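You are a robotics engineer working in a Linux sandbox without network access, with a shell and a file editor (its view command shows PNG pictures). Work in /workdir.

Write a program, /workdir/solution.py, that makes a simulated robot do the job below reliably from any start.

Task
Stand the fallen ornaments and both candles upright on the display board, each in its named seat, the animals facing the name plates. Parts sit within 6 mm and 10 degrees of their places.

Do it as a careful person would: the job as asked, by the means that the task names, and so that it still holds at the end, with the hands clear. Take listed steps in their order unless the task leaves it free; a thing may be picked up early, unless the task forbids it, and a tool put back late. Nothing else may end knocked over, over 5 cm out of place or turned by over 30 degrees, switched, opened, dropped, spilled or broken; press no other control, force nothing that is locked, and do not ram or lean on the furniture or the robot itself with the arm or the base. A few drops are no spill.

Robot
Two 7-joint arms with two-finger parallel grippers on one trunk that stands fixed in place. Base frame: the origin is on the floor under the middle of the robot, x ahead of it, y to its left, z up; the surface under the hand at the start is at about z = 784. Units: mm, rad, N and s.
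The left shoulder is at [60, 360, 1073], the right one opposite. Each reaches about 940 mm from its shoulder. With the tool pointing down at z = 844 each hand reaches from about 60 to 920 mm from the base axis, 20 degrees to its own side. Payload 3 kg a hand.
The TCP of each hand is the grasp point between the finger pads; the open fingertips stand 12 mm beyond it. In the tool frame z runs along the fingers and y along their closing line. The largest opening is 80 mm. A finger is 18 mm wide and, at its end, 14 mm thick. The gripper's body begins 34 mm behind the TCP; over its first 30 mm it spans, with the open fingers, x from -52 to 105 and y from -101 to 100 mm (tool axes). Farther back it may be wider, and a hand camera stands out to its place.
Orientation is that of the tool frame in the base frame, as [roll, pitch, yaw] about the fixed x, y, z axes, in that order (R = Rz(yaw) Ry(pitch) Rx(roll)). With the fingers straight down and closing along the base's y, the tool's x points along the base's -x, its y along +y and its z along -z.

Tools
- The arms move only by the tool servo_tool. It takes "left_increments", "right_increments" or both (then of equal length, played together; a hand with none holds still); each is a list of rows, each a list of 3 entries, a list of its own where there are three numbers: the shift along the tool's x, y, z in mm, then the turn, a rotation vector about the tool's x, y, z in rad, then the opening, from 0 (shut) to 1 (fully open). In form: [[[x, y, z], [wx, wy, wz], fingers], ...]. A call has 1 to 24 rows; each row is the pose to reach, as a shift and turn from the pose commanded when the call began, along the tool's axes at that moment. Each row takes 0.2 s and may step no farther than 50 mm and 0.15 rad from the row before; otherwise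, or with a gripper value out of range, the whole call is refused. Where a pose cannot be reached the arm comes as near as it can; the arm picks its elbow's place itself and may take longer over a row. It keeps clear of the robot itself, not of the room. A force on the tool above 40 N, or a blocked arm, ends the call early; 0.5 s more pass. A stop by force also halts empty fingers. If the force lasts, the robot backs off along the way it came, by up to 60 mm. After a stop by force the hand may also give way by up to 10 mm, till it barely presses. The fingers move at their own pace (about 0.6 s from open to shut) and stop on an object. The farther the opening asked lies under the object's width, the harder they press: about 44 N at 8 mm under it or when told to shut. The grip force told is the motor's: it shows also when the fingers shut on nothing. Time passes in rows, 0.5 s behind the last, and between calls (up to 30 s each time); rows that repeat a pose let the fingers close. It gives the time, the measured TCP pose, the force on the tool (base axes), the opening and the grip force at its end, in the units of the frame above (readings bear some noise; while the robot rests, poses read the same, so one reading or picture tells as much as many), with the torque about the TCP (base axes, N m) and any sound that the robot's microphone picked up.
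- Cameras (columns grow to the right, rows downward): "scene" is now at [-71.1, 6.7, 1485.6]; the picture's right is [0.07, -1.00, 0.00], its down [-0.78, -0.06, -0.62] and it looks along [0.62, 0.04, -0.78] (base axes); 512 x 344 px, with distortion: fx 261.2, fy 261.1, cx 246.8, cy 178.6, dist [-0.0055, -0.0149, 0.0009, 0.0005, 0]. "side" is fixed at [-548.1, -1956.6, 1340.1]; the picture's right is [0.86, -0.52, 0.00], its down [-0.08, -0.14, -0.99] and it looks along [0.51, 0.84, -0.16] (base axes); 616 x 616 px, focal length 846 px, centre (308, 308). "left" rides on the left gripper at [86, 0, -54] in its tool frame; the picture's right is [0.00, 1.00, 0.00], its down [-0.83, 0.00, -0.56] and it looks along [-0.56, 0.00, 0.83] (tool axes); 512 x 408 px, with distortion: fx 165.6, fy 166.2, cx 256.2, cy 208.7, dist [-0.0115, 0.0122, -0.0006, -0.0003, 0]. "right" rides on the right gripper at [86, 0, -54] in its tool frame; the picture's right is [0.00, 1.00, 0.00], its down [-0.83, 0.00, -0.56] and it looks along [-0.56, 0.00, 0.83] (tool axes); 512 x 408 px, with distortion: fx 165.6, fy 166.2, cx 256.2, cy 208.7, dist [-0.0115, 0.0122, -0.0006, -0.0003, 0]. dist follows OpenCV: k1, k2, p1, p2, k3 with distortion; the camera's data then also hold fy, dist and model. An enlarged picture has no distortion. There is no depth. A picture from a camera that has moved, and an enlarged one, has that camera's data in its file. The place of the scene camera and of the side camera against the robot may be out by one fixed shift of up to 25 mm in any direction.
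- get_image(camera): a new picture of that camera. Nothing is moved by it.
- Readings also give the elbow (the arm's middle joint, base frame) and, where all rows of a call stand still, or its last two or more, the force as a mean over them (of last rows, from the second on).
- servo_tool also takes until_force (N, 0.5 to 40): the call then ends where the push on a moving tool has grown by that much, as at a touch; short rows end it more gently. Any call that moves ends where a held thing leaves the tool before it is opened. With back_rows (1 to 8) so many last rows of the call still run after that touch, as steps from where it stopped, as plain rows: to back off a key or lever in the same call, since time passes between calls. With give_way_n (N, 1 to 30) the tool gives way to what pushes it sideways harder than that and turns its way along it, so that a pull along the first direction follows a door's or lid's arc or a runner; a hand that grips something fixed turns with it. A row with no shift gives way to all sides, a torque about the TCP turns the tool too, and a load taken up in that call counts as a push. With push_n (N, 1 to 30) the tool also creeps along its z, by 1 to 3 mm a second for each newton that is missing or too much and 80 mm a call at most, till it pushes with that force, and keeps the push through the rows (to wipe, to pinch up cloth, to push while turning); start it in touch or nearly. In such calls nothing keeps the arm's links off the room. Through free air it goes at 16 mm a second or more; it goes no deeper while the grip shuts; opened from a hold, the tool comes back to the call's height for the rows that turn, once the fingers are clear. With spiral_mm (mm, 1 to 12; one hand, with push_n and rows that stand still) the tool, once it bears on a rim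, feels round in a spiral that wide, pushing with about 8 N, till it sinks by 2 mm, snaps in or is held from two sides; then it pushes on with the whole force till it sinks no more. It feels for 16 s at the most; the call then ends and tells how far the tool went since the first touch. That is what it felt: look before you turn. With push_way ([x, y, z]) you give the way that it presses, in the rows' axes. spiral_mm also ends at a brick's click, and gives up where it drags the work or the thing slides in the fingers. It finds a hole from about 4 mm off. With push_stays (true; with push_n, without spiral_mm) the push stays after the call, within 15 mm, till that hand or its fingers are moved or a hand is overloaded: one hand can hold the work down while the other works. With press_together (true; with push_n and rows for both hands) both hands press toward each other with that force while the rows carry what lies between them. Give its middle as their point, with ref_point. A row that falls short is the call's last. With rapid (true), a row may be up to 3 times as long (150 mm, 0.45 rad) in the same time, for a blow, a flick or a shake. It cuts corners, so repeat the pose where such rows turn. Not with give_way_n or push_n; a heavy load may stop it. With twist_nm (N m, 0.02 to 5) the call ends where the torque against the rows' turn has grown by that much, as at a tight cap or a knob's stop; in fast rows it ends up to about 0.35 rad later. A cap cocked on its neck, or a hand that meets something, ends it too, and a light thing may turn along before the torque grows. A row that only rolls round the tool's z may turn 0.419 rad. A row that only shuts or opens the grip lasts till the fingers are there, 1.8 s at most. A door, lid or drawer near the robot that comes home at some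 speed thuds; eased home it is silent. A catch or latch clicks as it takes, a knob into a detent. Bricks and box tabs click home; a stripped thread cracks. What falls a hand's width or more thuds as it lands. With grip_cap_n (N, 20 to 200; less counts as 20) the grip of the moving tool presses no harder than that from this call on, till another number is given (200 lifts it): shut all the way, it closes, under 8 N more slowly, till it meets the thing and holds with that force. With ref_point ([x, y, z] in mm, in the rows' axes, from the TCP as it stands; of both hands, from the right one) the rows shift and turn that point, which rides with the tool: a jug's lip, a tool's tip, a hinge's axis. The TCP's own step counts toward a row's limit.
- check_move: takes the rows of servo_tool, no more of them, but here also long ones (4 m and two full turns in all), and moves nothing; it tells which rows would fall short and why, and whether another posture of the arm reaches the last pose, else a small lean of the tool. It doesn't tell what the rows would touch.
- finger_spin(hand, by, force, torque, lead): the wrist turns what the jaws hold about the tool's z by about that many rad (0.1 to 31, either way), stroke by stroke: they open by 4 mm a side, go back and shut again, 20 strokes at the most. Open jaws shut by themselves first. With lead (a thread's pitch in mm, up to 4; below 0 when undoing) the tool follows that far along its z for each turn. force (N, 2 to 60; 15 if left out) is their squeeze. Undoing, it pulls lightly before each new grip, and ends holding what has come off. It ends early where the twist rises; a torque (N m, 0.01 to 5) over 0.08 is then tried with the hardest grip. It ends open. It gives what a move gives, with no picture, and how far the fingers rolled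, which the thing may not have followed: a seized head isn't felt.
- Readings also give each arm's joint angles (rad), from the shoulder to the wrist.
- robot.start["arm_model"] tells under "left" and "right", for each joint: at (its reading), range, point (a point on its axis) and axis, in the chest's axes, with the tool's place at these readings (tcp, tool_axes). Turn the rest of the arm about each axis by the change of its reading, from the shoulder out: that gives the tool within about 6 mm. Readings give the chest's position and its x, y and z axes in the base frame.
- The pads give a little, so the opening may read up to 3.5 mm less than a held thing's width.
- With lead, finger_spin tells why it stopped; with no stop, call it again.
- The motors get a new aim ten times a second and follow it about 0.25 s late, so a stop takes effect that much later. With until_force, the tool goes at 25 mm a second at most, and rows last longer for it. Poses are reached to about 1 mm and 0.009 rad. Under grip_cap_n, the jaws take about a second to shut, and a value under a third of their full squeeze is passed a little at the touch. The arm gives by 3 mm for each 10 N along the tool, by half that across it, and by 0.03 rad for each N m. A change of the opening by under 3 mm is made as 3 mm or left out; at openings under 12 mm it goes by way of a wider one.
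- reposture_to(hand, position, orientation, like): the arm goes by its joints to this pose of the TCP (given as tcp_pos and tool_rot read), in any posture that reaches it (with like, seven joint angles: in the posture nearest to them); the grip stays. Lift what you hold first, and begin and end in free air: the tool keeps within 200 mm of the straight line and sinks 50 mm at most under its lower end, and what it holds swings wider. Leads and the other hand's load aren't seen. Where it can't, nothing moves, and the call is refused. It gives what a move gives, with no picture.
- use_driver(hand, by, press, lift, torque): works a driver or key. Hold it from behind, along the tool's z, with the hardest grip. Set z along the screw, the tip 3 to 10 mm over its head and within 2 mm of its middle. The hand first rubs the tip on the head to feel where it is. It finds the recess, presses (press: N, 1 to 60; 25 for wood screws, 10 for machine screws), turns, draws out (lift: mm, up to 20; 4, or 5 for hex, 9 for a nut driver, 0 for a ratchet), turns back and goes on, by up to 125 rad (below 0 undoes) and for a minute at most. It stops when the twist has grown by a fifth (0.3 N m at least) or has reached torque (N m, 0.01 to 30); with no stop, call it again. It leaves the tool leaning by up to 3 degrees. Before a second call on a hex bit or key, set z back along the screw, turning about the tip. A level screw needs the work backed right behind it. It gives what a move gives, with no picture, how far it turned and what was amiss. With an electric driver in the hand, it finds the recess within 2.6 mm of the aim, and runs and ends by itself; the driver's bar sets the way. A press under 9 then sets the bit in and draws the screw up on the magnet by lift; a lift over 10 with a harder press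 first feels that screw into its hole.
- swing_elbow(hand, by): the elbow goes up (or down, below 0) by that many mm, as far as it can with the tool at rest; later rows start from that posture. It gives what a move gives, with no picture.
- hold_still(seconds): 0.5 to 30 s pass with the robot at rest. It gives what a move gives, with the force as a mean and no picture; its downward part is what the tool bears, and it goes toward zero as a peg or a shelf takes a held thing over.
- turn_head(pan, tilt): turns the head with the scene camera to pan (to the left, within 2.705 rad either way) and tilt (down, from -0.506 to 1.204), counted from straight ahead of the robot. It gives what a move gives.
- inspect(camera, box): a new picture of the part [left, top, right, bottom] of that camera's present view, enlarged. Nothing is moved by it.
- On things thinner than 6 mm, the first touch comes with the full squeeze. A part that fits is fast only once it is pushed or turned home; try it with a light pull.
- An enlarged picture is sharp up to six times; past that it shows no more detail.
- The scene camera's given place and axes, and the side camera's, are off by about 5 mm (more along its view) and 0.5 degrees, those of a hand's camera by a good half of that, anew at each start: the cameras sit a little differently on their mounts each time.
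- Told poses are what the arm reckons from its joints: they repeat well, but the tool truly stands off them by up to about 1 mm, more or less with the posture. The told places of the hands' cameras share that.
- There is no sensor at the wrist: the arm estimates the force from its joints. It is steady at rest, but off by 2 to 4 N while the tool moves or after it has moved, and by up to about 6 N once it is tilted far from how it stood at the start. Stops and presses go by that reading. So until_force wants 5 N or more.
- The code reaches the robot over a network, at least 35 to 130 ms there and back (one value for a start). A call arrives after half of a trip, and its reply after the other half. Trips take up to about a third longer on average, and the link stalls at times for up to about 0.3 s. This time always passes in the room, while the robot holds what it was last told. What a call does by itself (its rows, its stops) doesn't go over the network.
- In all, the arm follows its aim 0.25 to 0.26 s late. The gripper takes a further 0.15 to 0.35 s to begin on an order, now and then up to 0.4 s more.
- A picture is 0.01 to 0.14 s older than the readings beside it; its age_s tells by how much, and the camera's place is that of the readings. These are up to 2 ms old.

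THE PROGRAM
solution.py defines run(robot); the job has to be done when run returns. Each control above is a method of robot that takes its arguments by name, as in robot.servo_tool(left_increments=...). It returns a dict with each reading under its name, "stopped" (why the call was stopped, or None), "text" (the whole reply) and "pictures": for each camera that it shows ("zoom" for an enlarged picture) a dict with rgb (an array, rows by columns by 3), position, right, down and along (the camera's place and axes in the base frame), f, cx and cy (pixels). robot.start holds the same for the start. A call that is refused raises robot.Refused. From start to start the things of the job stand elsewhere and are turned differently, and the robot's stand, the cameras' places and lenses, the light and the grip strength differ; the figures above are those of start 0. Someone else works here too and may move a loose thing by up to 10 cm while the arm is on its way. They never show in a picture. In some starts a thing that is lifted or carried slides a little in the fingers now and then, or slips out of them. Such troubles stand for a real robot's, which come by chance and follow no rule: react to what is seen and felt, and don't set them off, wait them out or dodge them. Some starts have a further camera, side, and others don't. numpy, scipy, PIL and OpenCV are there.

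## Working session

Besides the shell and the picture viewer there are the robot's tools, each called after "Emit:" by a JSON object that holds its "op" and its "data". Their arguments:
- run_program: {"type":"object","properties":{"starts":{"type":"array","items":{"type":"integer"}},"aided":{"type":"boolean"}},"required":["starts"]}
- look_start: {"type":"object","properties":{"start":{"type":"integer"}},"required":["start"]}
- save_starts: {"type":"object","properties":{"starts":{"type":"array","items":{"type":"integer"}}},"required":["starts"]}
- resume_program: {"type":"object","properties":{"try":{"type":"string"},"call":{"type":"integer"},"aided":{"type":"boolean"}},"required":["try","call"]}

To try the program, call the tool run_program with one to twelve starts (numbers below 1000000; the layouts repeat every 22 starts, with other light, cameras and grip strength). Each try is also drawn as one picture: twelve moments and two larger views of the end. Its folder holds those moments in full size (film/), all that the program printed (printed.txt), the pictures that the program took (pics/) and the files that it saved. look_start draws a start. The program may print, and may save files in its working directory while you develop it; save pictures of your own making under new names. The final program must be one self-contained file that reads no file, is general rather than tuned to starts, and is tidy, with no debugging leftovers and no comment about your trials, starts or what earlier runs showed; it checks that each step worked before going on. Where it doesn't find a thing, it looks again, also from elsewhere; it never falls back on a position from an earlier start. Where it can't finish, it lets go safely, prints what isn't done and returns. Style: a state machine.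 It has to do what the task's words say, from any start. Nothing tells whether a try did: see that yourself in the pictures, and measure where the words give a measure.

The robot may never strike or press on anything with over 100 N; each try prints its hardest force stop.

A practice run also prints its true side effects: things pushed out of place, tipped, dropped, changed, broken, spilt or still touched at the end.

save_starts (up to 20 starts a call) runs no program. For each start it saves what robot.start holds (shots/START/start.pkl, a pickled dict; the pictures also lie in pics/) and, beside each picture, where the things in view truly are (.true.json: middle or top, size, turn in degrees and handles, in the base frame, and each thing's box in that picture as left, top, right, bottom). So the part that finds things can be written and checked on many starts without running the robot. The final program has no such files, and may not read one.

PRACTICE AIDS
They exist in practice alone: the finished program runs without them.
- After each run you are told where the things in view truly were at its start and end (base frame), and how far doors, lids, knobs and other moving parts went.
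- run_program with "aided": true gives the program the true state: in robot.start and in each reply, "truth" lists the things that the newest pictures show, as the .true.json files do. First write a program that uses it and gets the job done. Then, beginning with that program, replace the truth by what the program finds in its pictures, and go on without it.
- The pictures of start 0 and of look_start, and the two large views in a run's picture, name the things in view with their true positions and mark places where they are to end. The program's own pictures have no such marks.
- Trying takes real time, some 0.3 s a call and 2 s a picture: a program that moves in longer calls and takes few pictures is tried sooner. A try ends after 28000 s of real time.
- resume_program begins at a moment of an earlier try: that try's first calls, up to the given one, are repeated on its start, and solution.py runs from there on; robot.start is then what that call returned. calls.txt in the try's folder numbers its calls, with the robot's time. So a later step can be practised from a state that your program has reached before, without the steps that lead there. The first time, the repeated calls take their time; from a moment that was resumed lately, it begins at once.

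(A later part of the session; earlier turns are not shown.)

```bash
cd /workdir && grep -n "HOVER\b" src/70_plans.py | head; grep -n "def descents" -A8 src/70_plans.py; grep -n "def plan_pass" -A48 src/70_plans.py | head -80; grep -n "def lowest" -A6 src/35_shapes.py; grep -n "def carried" -A6 src/*.py; grep -n "def move_balls" -A8 src/10_geometry.py; head -50 dev/record.py; head -40 dev/trace.py
```

```text
5:APPROACH, HOVER = 70.0, 45.0
8:DRAG_LENGTHS, DRAG_HOVER = (60.0, 30.0), 9.0
20:    return np.stack([shifted(tools, Z * height) for height in (HOVER, 20, 0)], 1)
44:        costs[number] += crowding(obstacles.ball_gap(balls[None] + (0, 0, HOVER, 0))[0], 3, 10)
326:        ways = np.stack([shifted(tools, shift) for shift in (Z * HOVER + pull / 2, pull, pull / 2, Z * DRAG_HOVER, 0 * Z)], 1)
19:def descents(tools):
20-    return np.stack([shifted(tools, Z * height) for height in (HOVER, 20, 0)], 1)
21-
22-
23-def clearance(obstacles, tools, opening):
24-    """The least clearance of the hand over each row of tool poses (n, k, 4, 4)."""
25-    flat = tools.reshape(-1, 4, 4)
26-    gaps = [obstacles.hand_gap(flat[first:first + 200], opening) for first in range(0, len(flat), 200)]
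27-    return np.concatenate(gaps).reshape(tools.shape[:2]).min(1)
179:def plan_pass(giver, thing, grasp):
180-    """The giver's reach to a meeting of the hands; with it comes the taker's reach."""
181-    cell, taker, obstacles = giver.cell, giver.other, giver.cell.obstacles(without=thing)
182-    seatings = [(cost, plan_seating(taker, thing, other), other) for cost, other in partners(thing.shape, grasp)[:4]]
183-    for seating, other in sorted([(cost + reach.cost, other) for cost, reach, other in seatings if reach], key=lambda one: one[0]):
184-        frames, costs = meeting_poses(giver, grasp, other, thing.shape.leafy)
185-        costs += crowding(obstacles.ball_gap(move_balls(frames, thing.shape.balls)), 15, 35)
186-        giving, taking = approaches(frames @ grasp.tool), approaches(frames @ other.tool)
187-        costs += crowding(np.minimum(clearance(obstacles, giving, grasp.opening), clearance(obstacles, taking, other.opening)), 15, 35)
188-        clear = np.flatnonzero(np.isfinite(costs))
189-        for hand, ways in ((giver, giving), (taker, taking)) if len(clear) else ():
190-            costs[clear] += 0.7 * hand.arm.postures(ways[clear, -1])[1].min(1)
191-        for gives in itertools.islice(reaches(giver, giving, costs, obstacles, 24, grasp.carried(thing.shape)), 6):
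192-            arm = giver.solid(gives.joints[-1], gripper=False)[1]
193-            way, arms = taking[[gives.number]], Obstacles(obstacles.boxes.boxes, [obstacles.balls, *arm])
194-            held = Obstacles(arms.boxes.boxes, [arms.balls, move_balls(frames[gives.number], thing.shape.foliage)])
195-            takes = next(reaches(taker, way, crowding(clearance(arms, way, other.opening), 8, 20), held), None)
196-            if takes and Obstacles([(np.eye(4), *ROBOT_STAND)], taker.solid(takes.joints[-1], gripper=False)[1]).hand_gap(
197-                    giving[gives.number], grasp.opening).min() > 8:
198-                gives.takes, takes.grasp = takes, other
199-                gives.cost = (gives.cost + takes.cost) / 2 + seating - seatings[0][0]
200-                return gives
201-    return None
202-
203-
204-def plan_onward(hand, thing, grasp, purpose, picked_at):
205-    if purpose == "seat":
206-        return plan_seating(hand, thing, grasp)
207-    if purpose == "pass":
208-        return plan_pass(hand, thing, grasp)
209-    if purpose == "shift":
210-        return plan_shifting(hand, thing, grasp, picked_at)
211-    if purpose in ("lay", "clear"):
212-        return plan_laying(hand, thing, grasp, picked_at)
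213-    return plan_putting(hand, thing, grasp, np.eye(3))
214-
215-
216-def purpose_cost(shape, grasp, purpose):
217-    """How ill a grasp suits a purpose: to seat the thing, stand it up, pass it on, or just to move it."""
218-    if purpose == "seat":
219-        return grasp.lean / 30 if seats_directly(shape, grasp) else np.inf
220-    if purpose == "stand":
221-        return float(crowding(grasp.headroom, STANDING_HEADROOM, 16))
222-    if purpose == "pass":
223-        return partners(shape, grasp)[0][0] if partners(shape, grasp) else np.inf
224-    return 4.0 * (purpose == "clear" and grasp.rough)
225-
226-
227-def pick_obstacles(cell, thing):
140:    def lowest(self, frame):
141-        """Height of the lowest point, foliage aside."""
142-        return float((apply(frame, self.spheres[:, :3])[:, 2] - self.spheres[:, 3]).min())
143-
144-    def resting(self, rotation, place):
145-        """The pose with this rotation that has its centre over a place on the ground."""
146-        frame = pose(rotation, np.asarray(place, float) - rotation @ self.centre)
src/35_shapes.py:23:    def carried(self, shape):
src/35_shapes.py-24-        """The balls of a thing that is held like this, in the tool frame."""
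src/35_shapes.py-25-        return move_balls(inverse(self.tool), shape.balls)
src/35_shapes.py-26-
src/35_shapes.py-27-    @functools.cached_property
src/35_shapes.py-28-    def headroom(self):
src/35_shapes.py-29-        """How far the hand stays above the ground when the thing stands upright."""
165:def move_balls(frames, balls):
166-    centres = apply(frames, balls[..., :3])
167-    return np.concatenate([centres, np.broadcast_to(balls[..., 3:], centres.shape[:-1] + (1,))], -1)
168-
169-
170-def screened(eye, points, balls):
171-    """Whether a ball lies between the eye and each point."""
172-    centres, ranges = balls[:, :3] - eye, np.linalg.norm(points - eye, axis=1, keepdims=True)
173-    along = ((points - eye) / ranges) @ centres.T

import pickle,time
np.set_printoptions(precision=2,suppress=True,linewidth=200)
def six(T): return np.r_[T[:3,3],Rotation.from_matrix(T[:3,:3]).as_euler('xyz',degrees=True)]
REC=[]; TAG=['']; LOG=open('log.txt','w')
def log(*a): print(*a,file=LOG,flush=True)
_vi=View.__init__
def _vinit(s,camera,picture,boxes,balls):
    _vi(s,camera,picture,boxes,balls); c=camera.cell; s.number=len(REC)
    REC.append(dict(picture={**{k:picture[k] for k in('position','right','down','along','f','cx','cy')},'jpg':cv2.imencode('.jpg',picture['rgb'],[cv2.IMWRITE_JPEG_QUALITY,97,cv2.IMWRITE_JPEG_SAMPLING_FACTOR,cv2.IMWRITE_JPEG_SAMPLING_FACTOR_444])[1]},cam=camera.name,boxes=boxes,balls=balls,tag=TAG[0],
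      truth=c.readings.get('truth'),error=camera.error.copy(),cast=camera.cast.copy(),board=c.board,time=c.readings['time_s'],
      things=[(t.name,t.pose) for t in c.things],seats=[t.seat and SEATS.index(t.seat) for t in c.things],freshener=c.freshener,hands={n:(h.tool,h.width,h.joints,h.load and h.load.name,h.load and h.load_pose) for n,h in c.hands.items()}))
View.__init__=_vinit
def dump(c):
    pickle.dump(dict(views=REC,board=c.room,errors={n:k.error for n,k in c.cameras.items()},casts={n:k.cast for n,k in c.cameras.items()},
       start={k:v for k,v in c.robot.start.items() if k!='pictures'}),open('rec.pkl','wb'))

# ---- development tracing
NAMES={'spray':'spray','candle':'gold candle','pot':'flower pot'}
def truth_of(c,name,near):
    T=[x for x in c.readings.get('truth') or () if NAMES.get(name,name) in x['name']]
    return min(T,key=lambda x:np.linalg.norm(x['centre']-near)) if T else None
def vs_truth(c,name,frame):
    if frame is None: return None
    ce=apply(frame,SHAPES[name].centre); x=truth_of(c,name,ce)
    return x and f"err{(ce-x['centre']).round(1)} tilt {math.degrees(math.acos(min(1,frame[2,2]))):.0f}/{x['tilt']} yaw {math.degrees(math.atan2(frame[1,0],frame[0,0])):.0f}/{x['yaw']}"
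CALLS=[0]; T0=time.time()
_call=Cell.call
def _c(s,control,**a):
    CALLS[0]+=1; r=_call(s,control,**a)
    if r['stopped']: 
        h=a.get('hand') or ('left' if 'left_increments' in a else 'right')
        log('      stop',CALLS[0],control,h,r['stopped'][:70],np.array(r[h+'_tcp_pos']),np.array(r[h+'_contact_force']))
    snd=[l for l in r['text'].split('\n') if 'sound' in l.lower() or 'heard' in l.lower()]
    if snd: log('      SOUND',CALLS[0],snd)
    return r
Cell.call=_c
def wrap_state(name):
    f=getattr(Job,name)
    @functools.wraps(f)
    def g(s):
        TAG[0]=name+' '+(s.thing.name if s.thing else ''); t=time.process_time()
        log(f"{name} {s.thing.name if s.thing else ''} call {CALLS[0]} view {len(REC)} t {s.cell.readings['time_s']:.0f} real {time.time()-T0:.0f}")
        try: r=f(s)
        except Trouble as e: log('   TROUBLE',e); raise
        if name in('choose','route') and s.reach and r.__name__ in('pick','place','pass_on','drag'):
            q=s.reach; g_=q.grasp or (q.takes and q.takes.grasp)
            log('   plan',s.thing.name,q.hand.name,q.purpose or r.__name__,f'cost {q.cost:.1f}',six(q.goal).round(),g_ and f'at {g_.tool[:3,3].round()} lean {g_.lean:.0f} w {g_.width:.0f}')
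        if name=='survey':
            log('   '+'; '.join(f"{t.name} {'SEAT' if t.seat else None if t.pose is None else t.centre.round()}" for t in s.cell.things))
        if name=='verify' and STOP_AFTER and s.thing.name==STOP_AFTER: return None
        return r
    setattr(Job,name,g)
for n in 'align survey choose pick shift drag lift route pass_on place verify abandon recover finish'.split(): wrap_state(n)
_locate=locate
def locate(cell,thing,views):
```

```bash
cd /workdir && wc -l dev/fake.py dev/offline.py dev/full.py dev/play.py dev/playlib.py dev/minicell.py dev/chain.py dev/plan0.py; cat dev/fake.py | head -90; cat dev/chain.py | head -70
```

```text
   24 dev/fake.py
   56 dev/offline.py
   12 dev/full.py
   42 dev/play.py
   41 dev/playlib.py
   20 dev/minicell.py
   20 dev/chain.py
   34 dev/plan0.py
  249 total
import pickle,sys
class FakeRefused(Exception): pass
class FakeRobot:
    Refused=FakeRefused
    def __init__(s,n):
        s.start=pickle.load(open(f'/workdir/shots/{n}/start.pkl','rb'))
        import json; s.start['truth']=json.load(open(f'/workdir/shots/{n}/pics/000_scene.true.json'))['things']
        s.r={k:v for k,v in s.start.items() if k not in('pictures','truth','arm_model')}; s.r['stopped']=None
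        ch=pose(np.array(s.start['chest axes']).T,s.start['chest position']); s.arm={h:Arm(s.start['arm_model'][h],ch) for h in HANDS}; s.trace=[]
    def T(s,h): return pose(Rotation.from_euler('xyz',s.r[h+'_tool_rot']).as_matrix(),s.r[h+'_tcp_pos'])
    def set(s,h,T,q):
        s.r[h+'_tcp_pos']=T[:3,3].tolist(); s.r[h+'_tool_rot']=Rotation.from_matrix(T[:3,:3]).as_euler('xyz').tolist(); s.r[h+'_joint angles']=list(q)
    def reposture_to(s,hand,position,orientation,like):
        s.r['time_s']+=1+np.abs(np.array(like)-s.r[hand+'_joint angles']).max()/.6; s.trace.append((hand,np.round(position)))
        s.set(hand,pose(Rotation.from_euler('xyz',orientation).as_matrix(),position),like); return dict(s.r)
    def servo_tool(s,left_increments=None,right_increments=None,**kw):
        for h,rows in (('left',left_increments),('right',right_increments)):
            if rows:
                T=s.T(h)@twist(np.r_[rows[-1][0],rows[-1][1]]); q=s.arm[h].follow(np.array(s.r[h+'_joint angles']),T[None]); s.r['time_s']+=.5+.2*len(rows)
                if q is not None: s.set(h,T,q[0])
                s.r[h+'_width']=80*rows[-1][2]
        return dict(s.r)
    def get_image(s,**k): return dict(s.r)
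    inspect=get_image
# chains held fits over recorded runs; args: name run...
name=sys.argv[1]; sh=SHAPES[name]; KEY={'spray':'spray','candle':'gold candle','pot':'flower pot'}.get(name,name)
MID={'pot':np.array([-50.2,-40.3,163.5])}.get(name,sh.centre); E=[]; VERB='-v' in sys.argv
for run in [a for a in sys.argv[2:] if a[0]!='-']:
    d=load_rec(run); V=d['views']; idx=[i for i,r in enumerate(V) if r.get('fitted',(0,))[0]==name][::2]; last=None; out=[]
    for i in idx:
        c=cell_at(d,i); vs=[d['view'](i),d['view'](i+1)]; h=V[i+1]['cam']; tool,w=V[i]['hands'][h][:2]; rec=inverse(tool)@V[i]['hands'][h][4]
        if last is None or departs(rec,last,0.05,0.05): own=rec; new='*'
        else: new=' '
        last=inverse(tool)@V[i]['fitted'][1]; bel=tool@own
        for v in vs: v.camera.cell=c
        tr=[t for t in V[i+1]['truth'] or () if KEY in t['name']]; scr=c.screens(); t=time.time()
        f=HELD(sh,bel,tool,w,vs,scr); own=inverse(tool)@f
        if not tr: continue
        tr=min(tr,key=lambda t:np.linalg.norm(t['centre']-f[:3,3])); off=np.array([518,round((c.board[1,3]-5)/10)*10+5,801])-c.board[:3,3]
        mid=apply(f,MID) if name=='pot' else apply(f,sh.centre)
        e=mid+off-tr['centre']; et=math.acos(min(1,f[2,2]))/DEG-tr['tilt']; E.append((*e,et)); out.append((np.linalg.norm(e[:2]),abs(et)))
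        if VERB: print(run[2:],i,new,h[0],w,np.array([agreement(sh,f,v,scr) for v in vs]),'mv',six(inverse(tool)@f@inverse(bel)@tool).round(1),'err',e.round(1),'tilt',round(et+tr['tilt']),tr['tilt'],'yaw',round(math.atan2(f[1,0],f[0,0])/DEG),tr['yaw'],f'{time.time()-t:.1f}s')
    if out: print(run,len(out),'xy',np.mean(out,0)[0].round(1),np.max(out,0)[0].round(1),'tilt',np.mean(out,0)[1].round(1),np.max(out,0)[1].round(1)); sys.stdout.flush()
E=np.array(E); print('ALL',len(E),'mean',E.mean(0),'rms',np.sqrt((E**2).mean(0)),'med',np.median(np.abs(E),0))
```

```bash
cd /workdir && python3 - <<'E'
p='src/40_hand.py'; s=open(p).read()
def rep(a,b):
    global s
    assert s.count(a)==1,a
    s=s.replace(a,b)
rep('''FREE_GAP = 18.0
''','''FREE_GAP = 18.0
CARRY_HEIGHT = 44.0                   # over the board, so that a load clears it even if it slides in the fingers
''')
rep('''    def solid(self, joints=None, opening=None, gripper=True):
''','''    def load_heights(self, joints):
        """How high the load is above the board's top at each posture; with no load, infinitely."""
        if not self.load:
            return np.full(len(joints), np.inf)
        balls = move_balls(self.arm.outline(joints)[0], self.load_balls())
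        return (balls[..., 2] - balls[..., 3]).min(1) - self.cell.board[2, 3]

    def solid(self, joints=None, opening=None, gripper=True):
''')
rep('''a lazily checked road map. Only its ends may be tight."""
        def margin(joints):
            widening = tight + 80 * np.abs(joints[:, None] - ends).max(2)
            return np.minimum(widening.min(1), np.clip(tight.min(), room, TRAVEL_MARGIN))

        start, load, room = self.joints, self.load_balls(), TRAVEL_MARGIN
        ends = np.array([start, goal])
        tight = self.gap(ends, obstacles, self.width, load)
''','''a lazily checked road map. Only its ends may be tight or low."""
        def margin(joints):
            widening = 80 * np.abs(joints[:, None] - ends).max(2)
            too_low = self.load_heights(joints) + dip < np.minimum((heights + widening).min(1), CARRY_HEIGHT)
            return np.where(too_low, np.inf, np.minimum((tight + widening).min(1), np.clip(tight.min(), room, TRAVEL_MARGIN)))

        start, load, room, dip = self.joints, self.load_balls(), TRAVEL_MARGIN, 6
        ends = np.array([start, goal])
        tight, heights = self.gap(ends, obstacles, self.width, load), self.load_heights(ends)
''')
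rep('''for count, spread, room in ((50, 0.05, TRAVEL_MARGIN), (120, 0.25, 12), (240, 0.6, 3)):''',
    '''for count, spread, room, dip in ((50, 0.05, TRAVEL_MARGIN, 6), (120, 0.25, 12, 12), (240, 0.6, 3, np.inf)):''')
rep('''    def settle(self, target):
''','''    def raise_load(self):
        """Lifts the load straight up to the height that it is carried at, or as far as there is room."""
        obstacles, load = self.cell.obstacles(self), self.load_balls()
        least = min(FREE_GAP, self.gap(self.joints[None], obstacles, self.width, load)[0]) - 1
        for rise in np.arange(CARRY_HEIGHT - self.load_heights(self.joints[None])[0], 5, -10):
            tools = np.array([shifted(self.tool, Z * height) for height in np.linspace(0, rise, 6)[1:]])
            path = self.arm.follow(self.joints, tools)
            if path is not None and self.gap(path, obstacles, self.width, load).min() > least:
                self.line(tools[-1], 6, PULL_N)
                return

    def settle(self, target):
''')
open(p,'w').write(s)
p='src/90_job.py'; s=open(p).read()
rep('''        self.holder.withdraw()
        has_sagged(self.holder)
''','''        self.holder.withdraw()
        self.holder.raise_load()
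        has_sagged(self.holder)
''')
open(p,'w').write(s)
E
diff -r /tmp/src_bak_053 src | grep -c '^[<>]'; awk '{ if (length>m) m=length } END {print m}' /tmp/solution_053.py src/40_hand.py; cat dev/plan0.py; cat tools/run.sh tools/runold.sh; cat dev/offline.py | head -60
```

```text
33
135
BASE=None
FRESH={0: [295.0, 262.0], 1: [358.0, 244.0], 2: [332.0, 271.0], 3: [325.0, 271.0], 4: [303.0, 298.0], 5: [366.0, 312.0], 6: [324.0, 255.0], 7: [350.0, 326.0], 8: [371.0, 313.0], 9: [309.0, 250.0], 10: [327.0, 318.0], 11: [311.0, 321.0], 12: [354.0, 245.0], 13: [375.0, 291.0], 14: [339.0, 314.0], 15: [359.0, 255.0], 16: [347.0, 238.0], 17: [309.0, 303.0], 18: [313.0, 235.0], 19: [320.0, 315.0], 20: [370.0, 256.0], 21: [354.0, 322.0]}
def layout(n):
    global BASE
    if BASE is None:
        d=load_rec('016_start13'); BASE=d['views'][-1]['things'],json.load(open('/workdir/shots/13/pics/000_scene.true.json'))['things']
    c=Cell(FakeRobot(n)); T={}
    for f in glob.glob(f'/workdir/shots/{n}/pics/*.true.json'):
        for t in json.load(open(f))['things']: T[t['name'],t.get('tilt',0)<10]=t
    by=T['display board',True]['centre'][1]; c.board=pose(None,(518,by,801))
    for t,(name,p) in zip(c.things,BASE[0]):
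        key={'spray':'room spray bottle','candle':'gold candle','pot':'artificial flower pot'}.get(name,'toy '+name); up=p[2,2]>.7
        a=[x for x in BASE[1] if x['name']==key and (x['tilt']<10)==up][0]; b=T[key,up]
        t.pose=pose(turn(Z,b['yaw']-a['yaw']),b['centre'])@pose(None,-np.array(a['centre']))@p
    F=T.get(('air freshener',True)); c.freshener=c.board@pose(None,(*(np.array(FRESH[n])+(4,3)),-17))
    for h in c.hands.values(): c.robot.set(h.name,h.arm.outline(h.home[None])[0][0],h.home)
    c.readings.update(c.robot.r); return c,F is not None
def say(r):
    return f"{r.hand.name[0]} {r.purpose} c{r.cost:.1f} at{apply(r.grasp.tool,(0,0,12)).round()} dir{r.grasp.tool[:3,2].round(1)} lean{r.grasp.lean:.0f}/{math.degrees(math.acos(min(1,-r.goal[2,2]))):.0f} w{r.grasp.width:.0f}"
def play(n):
    c,F=layout(n); print('start',n,'freshener',F); j=Job(c.robot); j.cell=c
    for k in range(20):
        t0=time.time()
        for t,p in j.agenda():
            r=plan_pick(c,t,p)
            if r: break
            print('   --',t.name,p)
        else: break
        o=plan_onward(r.hand,t,r.grasp,r.purpose,r.place); s=say(r); t.picks+=1
        if r.purpose=='shift': t.shifts+=1; s+=f' {(o.place-t.pose)[:3,3]}'
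        if r.purpose=='pass':
            g=o.takes.grasp; s+=f" -> at{apply(g.tool,(0,0,12)).round()} dir{g.tool[:3,2].round(1)} gap{passing_gap(r.grasp,g,inverse(r.grasp.tool)@g.tool):.0f} pc{partners(t.shape,r.grasp)[0][0]:.1f} c{o.cost:.1f}"; o=plan_seating(r.hand.other,t,g)
        print('  ',t.name,' '.join(s.split()),f'on{o.cost:.1f} {time.time()-t0:.1f}s'); t.pose,t.seat=o.place,o.seat
    print('undone',[t.name for t in c.things if not t.seat])
#!/bin/bash
# usage: tools/run.sh script.py args : runs the script after all modules and the offline helpers
f=$1; shift; cat /workdir/src/*.py /workdir/dev/offline.py /workdir/dev/fake.py $f > /tmp/all_$$.py; OMP_NUM_THREADS=1 OPENBLAS_NUM_THREADS=1 python3 /tmp/all_$$.py "$@"
#!/bin/bash
# usage: tools/runold.sh srcdir script.py args
s=$1; f=$2; shift; shift; cat $s/*.py /workdir/dev/offline.py /workdir/dev/fake.py $f > /tmp/all_$$.py; OMP_NUM_THREADS=1 OPENBLAS_NUM_THREADS=1 python3 /tmp/all_$$.py "$@"
import pickle,sys,time,json,glob
sys.path.insert(0,'/workdir/tools')
from grid import grid
np.set_printoptions(precision=2,suppress=True,linewidth=200)
class OffCam:
    def __init__(s,name): s.cell=None; s.name=name; s.error=np.eye(4); s.cast=np.zeros(3); s.anchor=None; s.hand=name in HANDS
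def old_views(run,cams):
    out=[]
    for p in pickle.load(open(f'/workdir/runs/{run}/shots.pkl','rb')):
        if p['cam'] not in cams: continue
        boxes=[]
        for h,T,w in (('left',p['TL'],p['wl']),('right',p['TR'],p['wr'])): boxes+=(Gripper.at(w).in_view if h==p['cam'] else Gripper.at(w).boxes).moved(T)
        v=View(cams[p['cam']],p,boxes,np.vstack([move_balls(T,WRIST_BALLS) for T in (p['TL'],p['TR'])])); v.tag=p['tag']; v.rgb=p['rgb']; out.append(v)
    return out
def draw(v,pts,size=320,zoom=True,cols=None):
    uv=v.pixels(pts)
    if not len(uv): return np.zeros((size,size,3),np.uint8)
    c=(uv.min(0)+uv.max(0))/2; k=size/(np.ptp(uv,axis=0).max()*1.3)
    if not zoom: c=v.size/2; k=size/v.size.max()
    M=np.array([[k,0,size/2-k*c[0]],[0,k,size/2-k*c[1]]])
    im=cv2.warpAffine(v.rgb[:,:,::-1].copy(),M,(size,size),flags=cv2.INTER_CUBIC); im=cv2.convertScaleAbs(im,alpha=110/max(im.mean(),50))
    for i,u in enumerate(uv@M[:,:2].T+M[:,2]): cv2.circle(im,tuple((u*8).astype(int)),5,(255,0,255) if cols is None or cols[i] else (0,255,0),-1,cv2.LINE_AA,3)
    return im
def six(T): return np.r_[T[:3,3],Rotation.from_matrix(T[:3,:3]).as_euler('xyz',degrees=True)]
def load_rec(run,final=True):
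    d=pickle.load(open(sorted(glob.glob(f'/workdir/runs/{run}*/rec.pkl'),key=len)[0],'rb')); cams={n:OffCam(n) for n in('left','right','scene')}
    for r in d['views']:
        r['things']=[('pot' if n=='flo'+'wers' else n,p) for n,p in r['things']]; r['tag']=r['tag'].replace('flo'+'wers','pot')
        if 'fitted' in r and r['fitted'][0]=='flo'+'wers': r['fitted']=('pot',r['fitted'][1])
    for n,c in cams.items(): c.error=d['errors'][n]; c.cast=d['casts'][n]
    d['cams']=cams; cc=Cell.__new__(Cell); cc.board=cc.room=d['board']
    for c in cams.values(): c.cell=cc
    def view(i):
        r=d['views'][i]; p=dict(r['picture']); p['rgb']=cv2.imdecode(p['jpg'],1)
        v=View(cams[r['cam']],p,[b for n,h in r['hands'].items() for b in (Gripper.at(h[1]).in_view if n==r['cam'] else Gripper.at(h[1]).boxes).moved(h[0])],r['balls']); v.rgb=p['rgb']; v.tag=r['tag']; v.rec=r; v.number=i; v.told=r.get('anchor',np.eye(4))@v.told; return v
    d['view']=view; d['tags']=[(r['cam'],r['tag']) for r in d['views']]
    d['of']=lambda tag,hand: [view(i) for i,(c,t) in enumerate(d['tags']) if t==tag and (c!='scene')==hand]
    return d
def known(d,i,name=None,k=0):
    r=d['views'][i]; P=[p for n,p in r['things'] if n==name]; return P[k]
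def screens_of(d,i,name,k=0):
    r=d['views'][i]; skip=[j for j,(n,p) in enumerate(r['things']) if n==name][k]
    return [move_balls(p,SHAPES[n].balls) for j,(n,p) in enumerate(r['things']) if j!=skip and p is not None]
def show(v,shape,frame,size=280,screens=()):
    p=shape.outline(frame,v.eye)[0]; return draw(v,p,size,cols=v.sees(p,screens))
def true_of(d,name):
    out={}
    for r in d['views']:
        for t in r['truth'] or ():
            if name in t['name'] and 'small' not in t['name'] and 'snuffer' not in t['name']: out[tuple(np.round(np.array(t['centre'])/30))]=t
    return list(out.values())
def cell_at(d,i,n=0):
    c=Cell(FakeRobot(n)); r=d['views'][i]; c.board=c.room=d['board']; c.freshener=r['freshener']
    for t,(_,p),s in zip(c.things,r['things'],r['seats']): t.pose=p; t.seat=None if s is None else SEATS[s]
    for h in c.hands.values(): c.robot.set(h.name,h.arm.outline(h.home[None])[0][0],h.home)
    c.readings.update(c.robot.r); return c
```

```bash
cd /workdir && sed -n '1,15p' dev/plan0.py > dev/carry.py && cat >> dev/carry.py <<'E'
def play(n):
    c,F=layout(n); c.room=c.board; j=Job(c.robot); j.cell=c; R=c.robot; out=[]
    def put(h,q,w):
        R.set(h.name,h.arm.outline(q[None])[0][0],q); R.r[h.name+'_width']=w; c.readings.update(R.r)
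    def carry(h,q,tag):
        t0=time.time()
        try: h.withdraw(); ob=c.obstacles(h); way=[h.joints]+h.find_way(q,ob)
        except Trouble as e: out.append((n,tag,'BLOCKED',str(e))); return
        J=np.vstack([np.linspace(a,b,25) for a,b in zip(way,way[1:])]); B=move_balls(h.arm.outline(J)[0],h.load_balls())
        fixed=c.obstacles(); slid=fixed.ball_gap(B-(0,0,22,0)); board=Obstacles([(c.board,*BOARD_BOX)],[NOTHING]).ball_gap(B-(0,0,22,0))
        low=(B[...,2]-B[...,3]).min(1)-801
        out.append((n,tag,round(slid.min()),round(board.min()),round(low[0]),round(low.max()),len(way)-1,round(time.time()-t0,1)))
    for k in range(14):
        for t,p in j.agenda():
            r=plan_pick(c,t,p) if p!=DRAG else None
            if r: break
        else: break
        h=r.hand; o=plan_onward(h,t,r.grasp,r.purpose,r.place); t.picks[r.purpose]+=1
        if r.purpose!='shift':
            t.pose=None; h.load,h.grasp,h.fingers=t,r.grasp,r.grasp.width/80; put(h,r.joints[-1],r.grasp.width)
            h.withdraw()
            if hasattr(h,'raise_load'): h.raise_load()
            o=plan_onward(h,t,r.grasp,r.purpose,r.place) or o
            carry(h,o.joints[-1 if r.purpose=='pass' else 0],t.name+' '+r.purpose)
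            h.load=h.grasp=None; put(h,h.home,80)
            if r.purpose=='pass':
                k2=o.takes; h=k2.hand; h.load,h.grasp,h.fingers=t,k2.grasp,k2.grasp.width/80; put(h,k2.joints[-1],k2.grasp.width)
                o=plan_seating(h,t,k2.grasp); carry(h,o.joints[0],t.name+' passed'); h.load=h.grasp=None; put(h,h.home,80)
        t.pose,t.seat=o.place,o.seat
    for o in out: print(*o)
    sys.stdout.flush()
for n in sys.argv[1:]:
    try: play(int(n))
    except Exception as e: print(n,'ERR',repr(e))
E
nproc; mkdir -p /tmp/carry; rm -f /tmp/carry/*; time (seq 0 21 | xargs -P $(nproc) -I{} sh -c 'tools/run.sh dev/carry.py {} > /tmp/carry/new_{} 2>&1; tools/runold.sh /tmp/src_bak_053 dev/carry.py {} > /tmp/carry/old_{} 2>&1'); paste /tmp/carry/old_12 /tmp/carry/new_12
```

```text
2
12 ERR TypeError('cannot unpack non-iterable NoneType object')	12 ERR TypeError('cannot unpack non-iterable NoneType object')
real	0m11.931s
user	0m20.080s
sys	0m2.567s
```

```bash
cd /workdir && sed -i 's/except Exception as e: print(n,.ERR.,repr(e))/except Exception as e: import traceback; traceback.print_exc()/' dev/carry.py && tools/run.sh dev/carry.py 12 2>&1 | tail -12; sed -n '1,16p' dev/carry.py | cut -c1-200
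```

```text
Traceback (most recent call last):
  File "/tmp/all_18498.py", line 2919, in <module>
    try: play(int(n))
         ~~~~^^^^^^^^
  File "/tmp/all_18498.py", line 2888, in play
    c,F=layout(n); c.room=c.board; j=Job(c.robot); j.cell=c; R=c.robot; out=[]
    ^^^
TypeError: cannot unpack non-iterable NoneType object
BASE=None
FRESH={0: [295.0, 262.0], 1: [358.0, 244.0], 2: [332.0, 271.0], 3: [325.0, 271.0], 4: [303.0, 298.0], 5: [366.0, 312.0], 6: [324.0, 255.0], 7: [350.0, 326.0], 8: [371.0, 313.0], 9: [309.0, 250.0], 10:
def layout(n):
    global BASE
    if BASE is None:
        d=load_rec('016_start13'); BASE=d['views'][-1]['things'],json.load(open('/workdir/shots/13/pics/000_scene.true.json'))['things']
    c=Cell(FakeRobot(n)); T={}
    for f in glob.glob(f'/workdir/shots/{n}/pics/*.true.json'):
        for t in json.load(open(f))['things']: T[t['name'],t.get('tilt',0)<10]=t
    by=T['display board',True]['centre'][1]; c.board=pose(None,(518,by,801))
    for t,(name,p) in zip(c.things,BASE[0]):
        key={'spray':'room spray bottle','candle':'gold candle','pot':'artificial flower pot'}.get(name,'toy '+name); up=p[2,2]>.7
        a=[x for x in BASE[1] if x['name']==key and (x['tilt']<10)==up][0]; b=T[key,up]
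        t.pose=pose(turn(Z,b['yaw']-a['yaw']),b['centre'])@pose(None,-np.array(a['centre']))@p
    F=T.get(('air freshener',True)); c.freshener=c.board@pose(None,(*(np.array(FRESH[n])+(4,3)),-17))
def play(n):
```

```bash
cd /workdir && sed -i '15a\    for h in c.hands.values(): c.robot.set(h.name,h.arm.outline(h.home[None])[0][0],h.home)\n    c.readings.update(c.robot.r); return c,F is not None' dev/carry.py && rm -f /tmp/carry/*; time (seq 0 21 | timeout 560 xargs -P 2 -I{} sh -c 'tools/run.sh dev/carry.py {} > /tmp/carry/new_{} 2>&1; tools/runold.sh /tmp/src_bak_053 dev/carry.py {} > /tmp/carry/old_{} 2>&1'); ls /tmp/carry | wc -l; paste /tmp/carry/old_1 /tmp/carry/new_1
```

```text
19
1 panda pass 11 13 17 111 2 0.1	1 panda pass 29 29 44 74 2 0.1
1 panda passed 7 7 51 51 2 0.0	1 panda passed 17 17 51 66 2 0.1
1 lion pass 83 91 467 467 1 0.3	1 lion pass 83 91 467 467 1 0.2
1 lion passed 6 6 88 88 2 0.1	1 lion passed 17 17 88 88 2 0.1
1 spray stand 10 17 15 112 2 0.2	1 spray stand 23 23 44 95 2 0.2
1 spray seat 8 9 13 49 2 0.1	1 spray seat 17 17 44 51 2 0.0
1 candle seat 6 17 11 40 1 0.0	1 candle seat 17 17 44 47 1 0.0
1 candle pass 29 65 34 141 2 0.4	1 candle pass 39 66 44 145 2 0.5
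1 candle passed 12 17 78 81 2 0.2	1 candle passed 12 17 78 81 2 0.2
1 rhino pass 12 36 17 104 2 0.1	1 rhino pass 24 53 44 102 2 0.1
1 rhino passed 17 17 93 105 2 0.1	1 rhino passed 17 17 93 105 2 0.1
1 tiger pass 1 66 6 132 2 0.3	1 tiger pass 19 66 44 144 2 0.3
1 tiger passed 13 13 75 91 1 0.0	1 tiger passed 17 17 75 111 2 0.1
1 pot pass 3 3 28 97 3 0.8	1 pot pass 20 31 44 170 3 0.6
1 pot passed 1 17 97 97 2 0.1	1 pot passed 7 17 97 97 2 0.1
real	9m20.010s
user	15m6.573s
sys	1m20.820s
```

```bash
cd /workdir && pkill -f /tmp/all_ ; python3 - <<'E'
import glob, numpy as np, os
ks=[k for k in range(22) if all(os.path.exists(f'/tmp/carry/{v}_{k}') and os.path.getsize(f'/tmp/carry/{v}_{k}') for v in('old','new'))]
print(ks)
for v in('old','new'):
    R=[];odd=[]
    for k in ks:
        for l in open(f'/tmp/carry/{v}_{k}'):
            w=l.split()
            try: R.append([float(x) for x in w[3:9]]); assert len(R[-1])==6
            except Exception: odd.append(l.strip())
    R=np.array([r for r in R if len(r)==6])
    print(v,len(R),'slid gap<3:',(R[:,0]<3).sum(),'board<3:',(R[:,1]<3).sum(),'board<10:',(R[:,1]<10).sum(),'min board',R[:,1].min(),'start height',np.percentile(R[:,2],[0,10,50]),'top median',np.median(R[:,3]),'hops',R[:,4].mean().round(2),'t',R[:,5].mean().round(2),R[:,5].max(),odd[:5])
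E
```

```text
[0, 1, 2, 3, 4, 5, 6, 7]
old 121 slid gap<3: 13 board<3: 0 board<10: 21 min board 3.0 start height [ 6. 11. 45.] top median 96.0 hops 1.78 t 0.18 2.3 []
new 121 slid gap<3: 5 board<3: 0 board<10: 0 min board 17.0 start height [44. 44. 45.] top median 95.0 hops 1.81 t 0.19 1.6 []
```

```bash
cd /workdir && tools/build.sh && cp solution.py /tmp/solution_057.py && rm -rf /tmp/src_bak_057 && cp -r src /tmp/src_bak_057 && diff /tmp/solution_053.py solution.py
```

```text
2791 /workdir/solution.py
686a687
> CARRY_HEIGHT = 44.0                   # over the board, so that a load clears it even if it slides in the fingers
735a737,743
>     def load_heights(self, joints):
>         """How high the load is above the board's top at each posture; with no load, infinitely."""
>         if not self.load:
>             return np.full(len(joints), np.inf)
>         balls = move_balls(self.arm.outline(joints)[0], self.load_balls())
>         return (balls[..., 2] - balls[..., 3]).min(1) - self.cell.board[2, 3]
> 
774c782
<         """Postures to pass on a clear way to the goal: a lazily checked road map. Only its ends may be tight."""
---
>         """Postures to pass on a clear way to the goal: a lazily checked road map. Only its ends may be tight or low."""
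776,777c784,786
<             widening = tight + 80 * np.abs(joints[:, None] - ends).max(2)
<             return np.minimum(widening.min(1), np.clip(tight.min(), room, TRAVEL_MARGIN))
---
>             widening = 80 * np.abs(joints[:, None] - ends).max(2)
>             too_low = self.load_heights(joints) + dip < np.minimum((heights + widening).min(1), CARRY_HEIGHT)
>             return np.where(too_low, np.inf, np.minimum((tight + widening).min(1), np.clip(tight.min(), room, TRAVEL_MARGIN)))
779c788
<         start, load, room = self.joints, self.load_balls(), TRAVEL_MARGIN
---
>         start, load, room, dip = self.joints, self.load_balls(), TRAVEL_MARGIN, 6
781c790
<         tight = self.gap(ends, obstacles, self.width, load)
---
>         tight, heights = self.gap(ends, obstacles, self.width, load), self.load_heights(ends)
787c796
<         for count, spread, room in ((50, 0.05, TRAVEL_MARGIN), (120, 0.25, 12), (240, 0.6, 3)):
---
>         for count, spread, room, dip in ((50, 0.05, TRAVEL_MARGIN, 6), (120, 0.25, 12, 12), (240, 0.6, 3, np.inf)):
936a946,956
>     def raise_load(self):
>         """Lifts the load straight up to the height that it is carried at, or as far as there is room."""
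>         obstacles, load = self.cell.obstacles(self), self.load_balls()
>         least = min(FREE_GAP, self.gap(self.joints[None], obstacles, self.width, load)[0]) - 1
>         for rise in np.arange(CARRY_HEIGHT - self.load_heights(self.joints[None])[0], 5, -10):
>             tools = np.array([shifted(self.tool, Z * height) for height in np.linspace(0, rise, 6)[1:]])
>             path = self.arm.follow(self.joints, tools)
>             if path is not None and self.gap(path, obstacles, self.width, load).min() > least:
>                 self.line(tools[-1], 6, PULL_N)
>                 return
> 
2693a2714
>         self.holder.raise_load()
```

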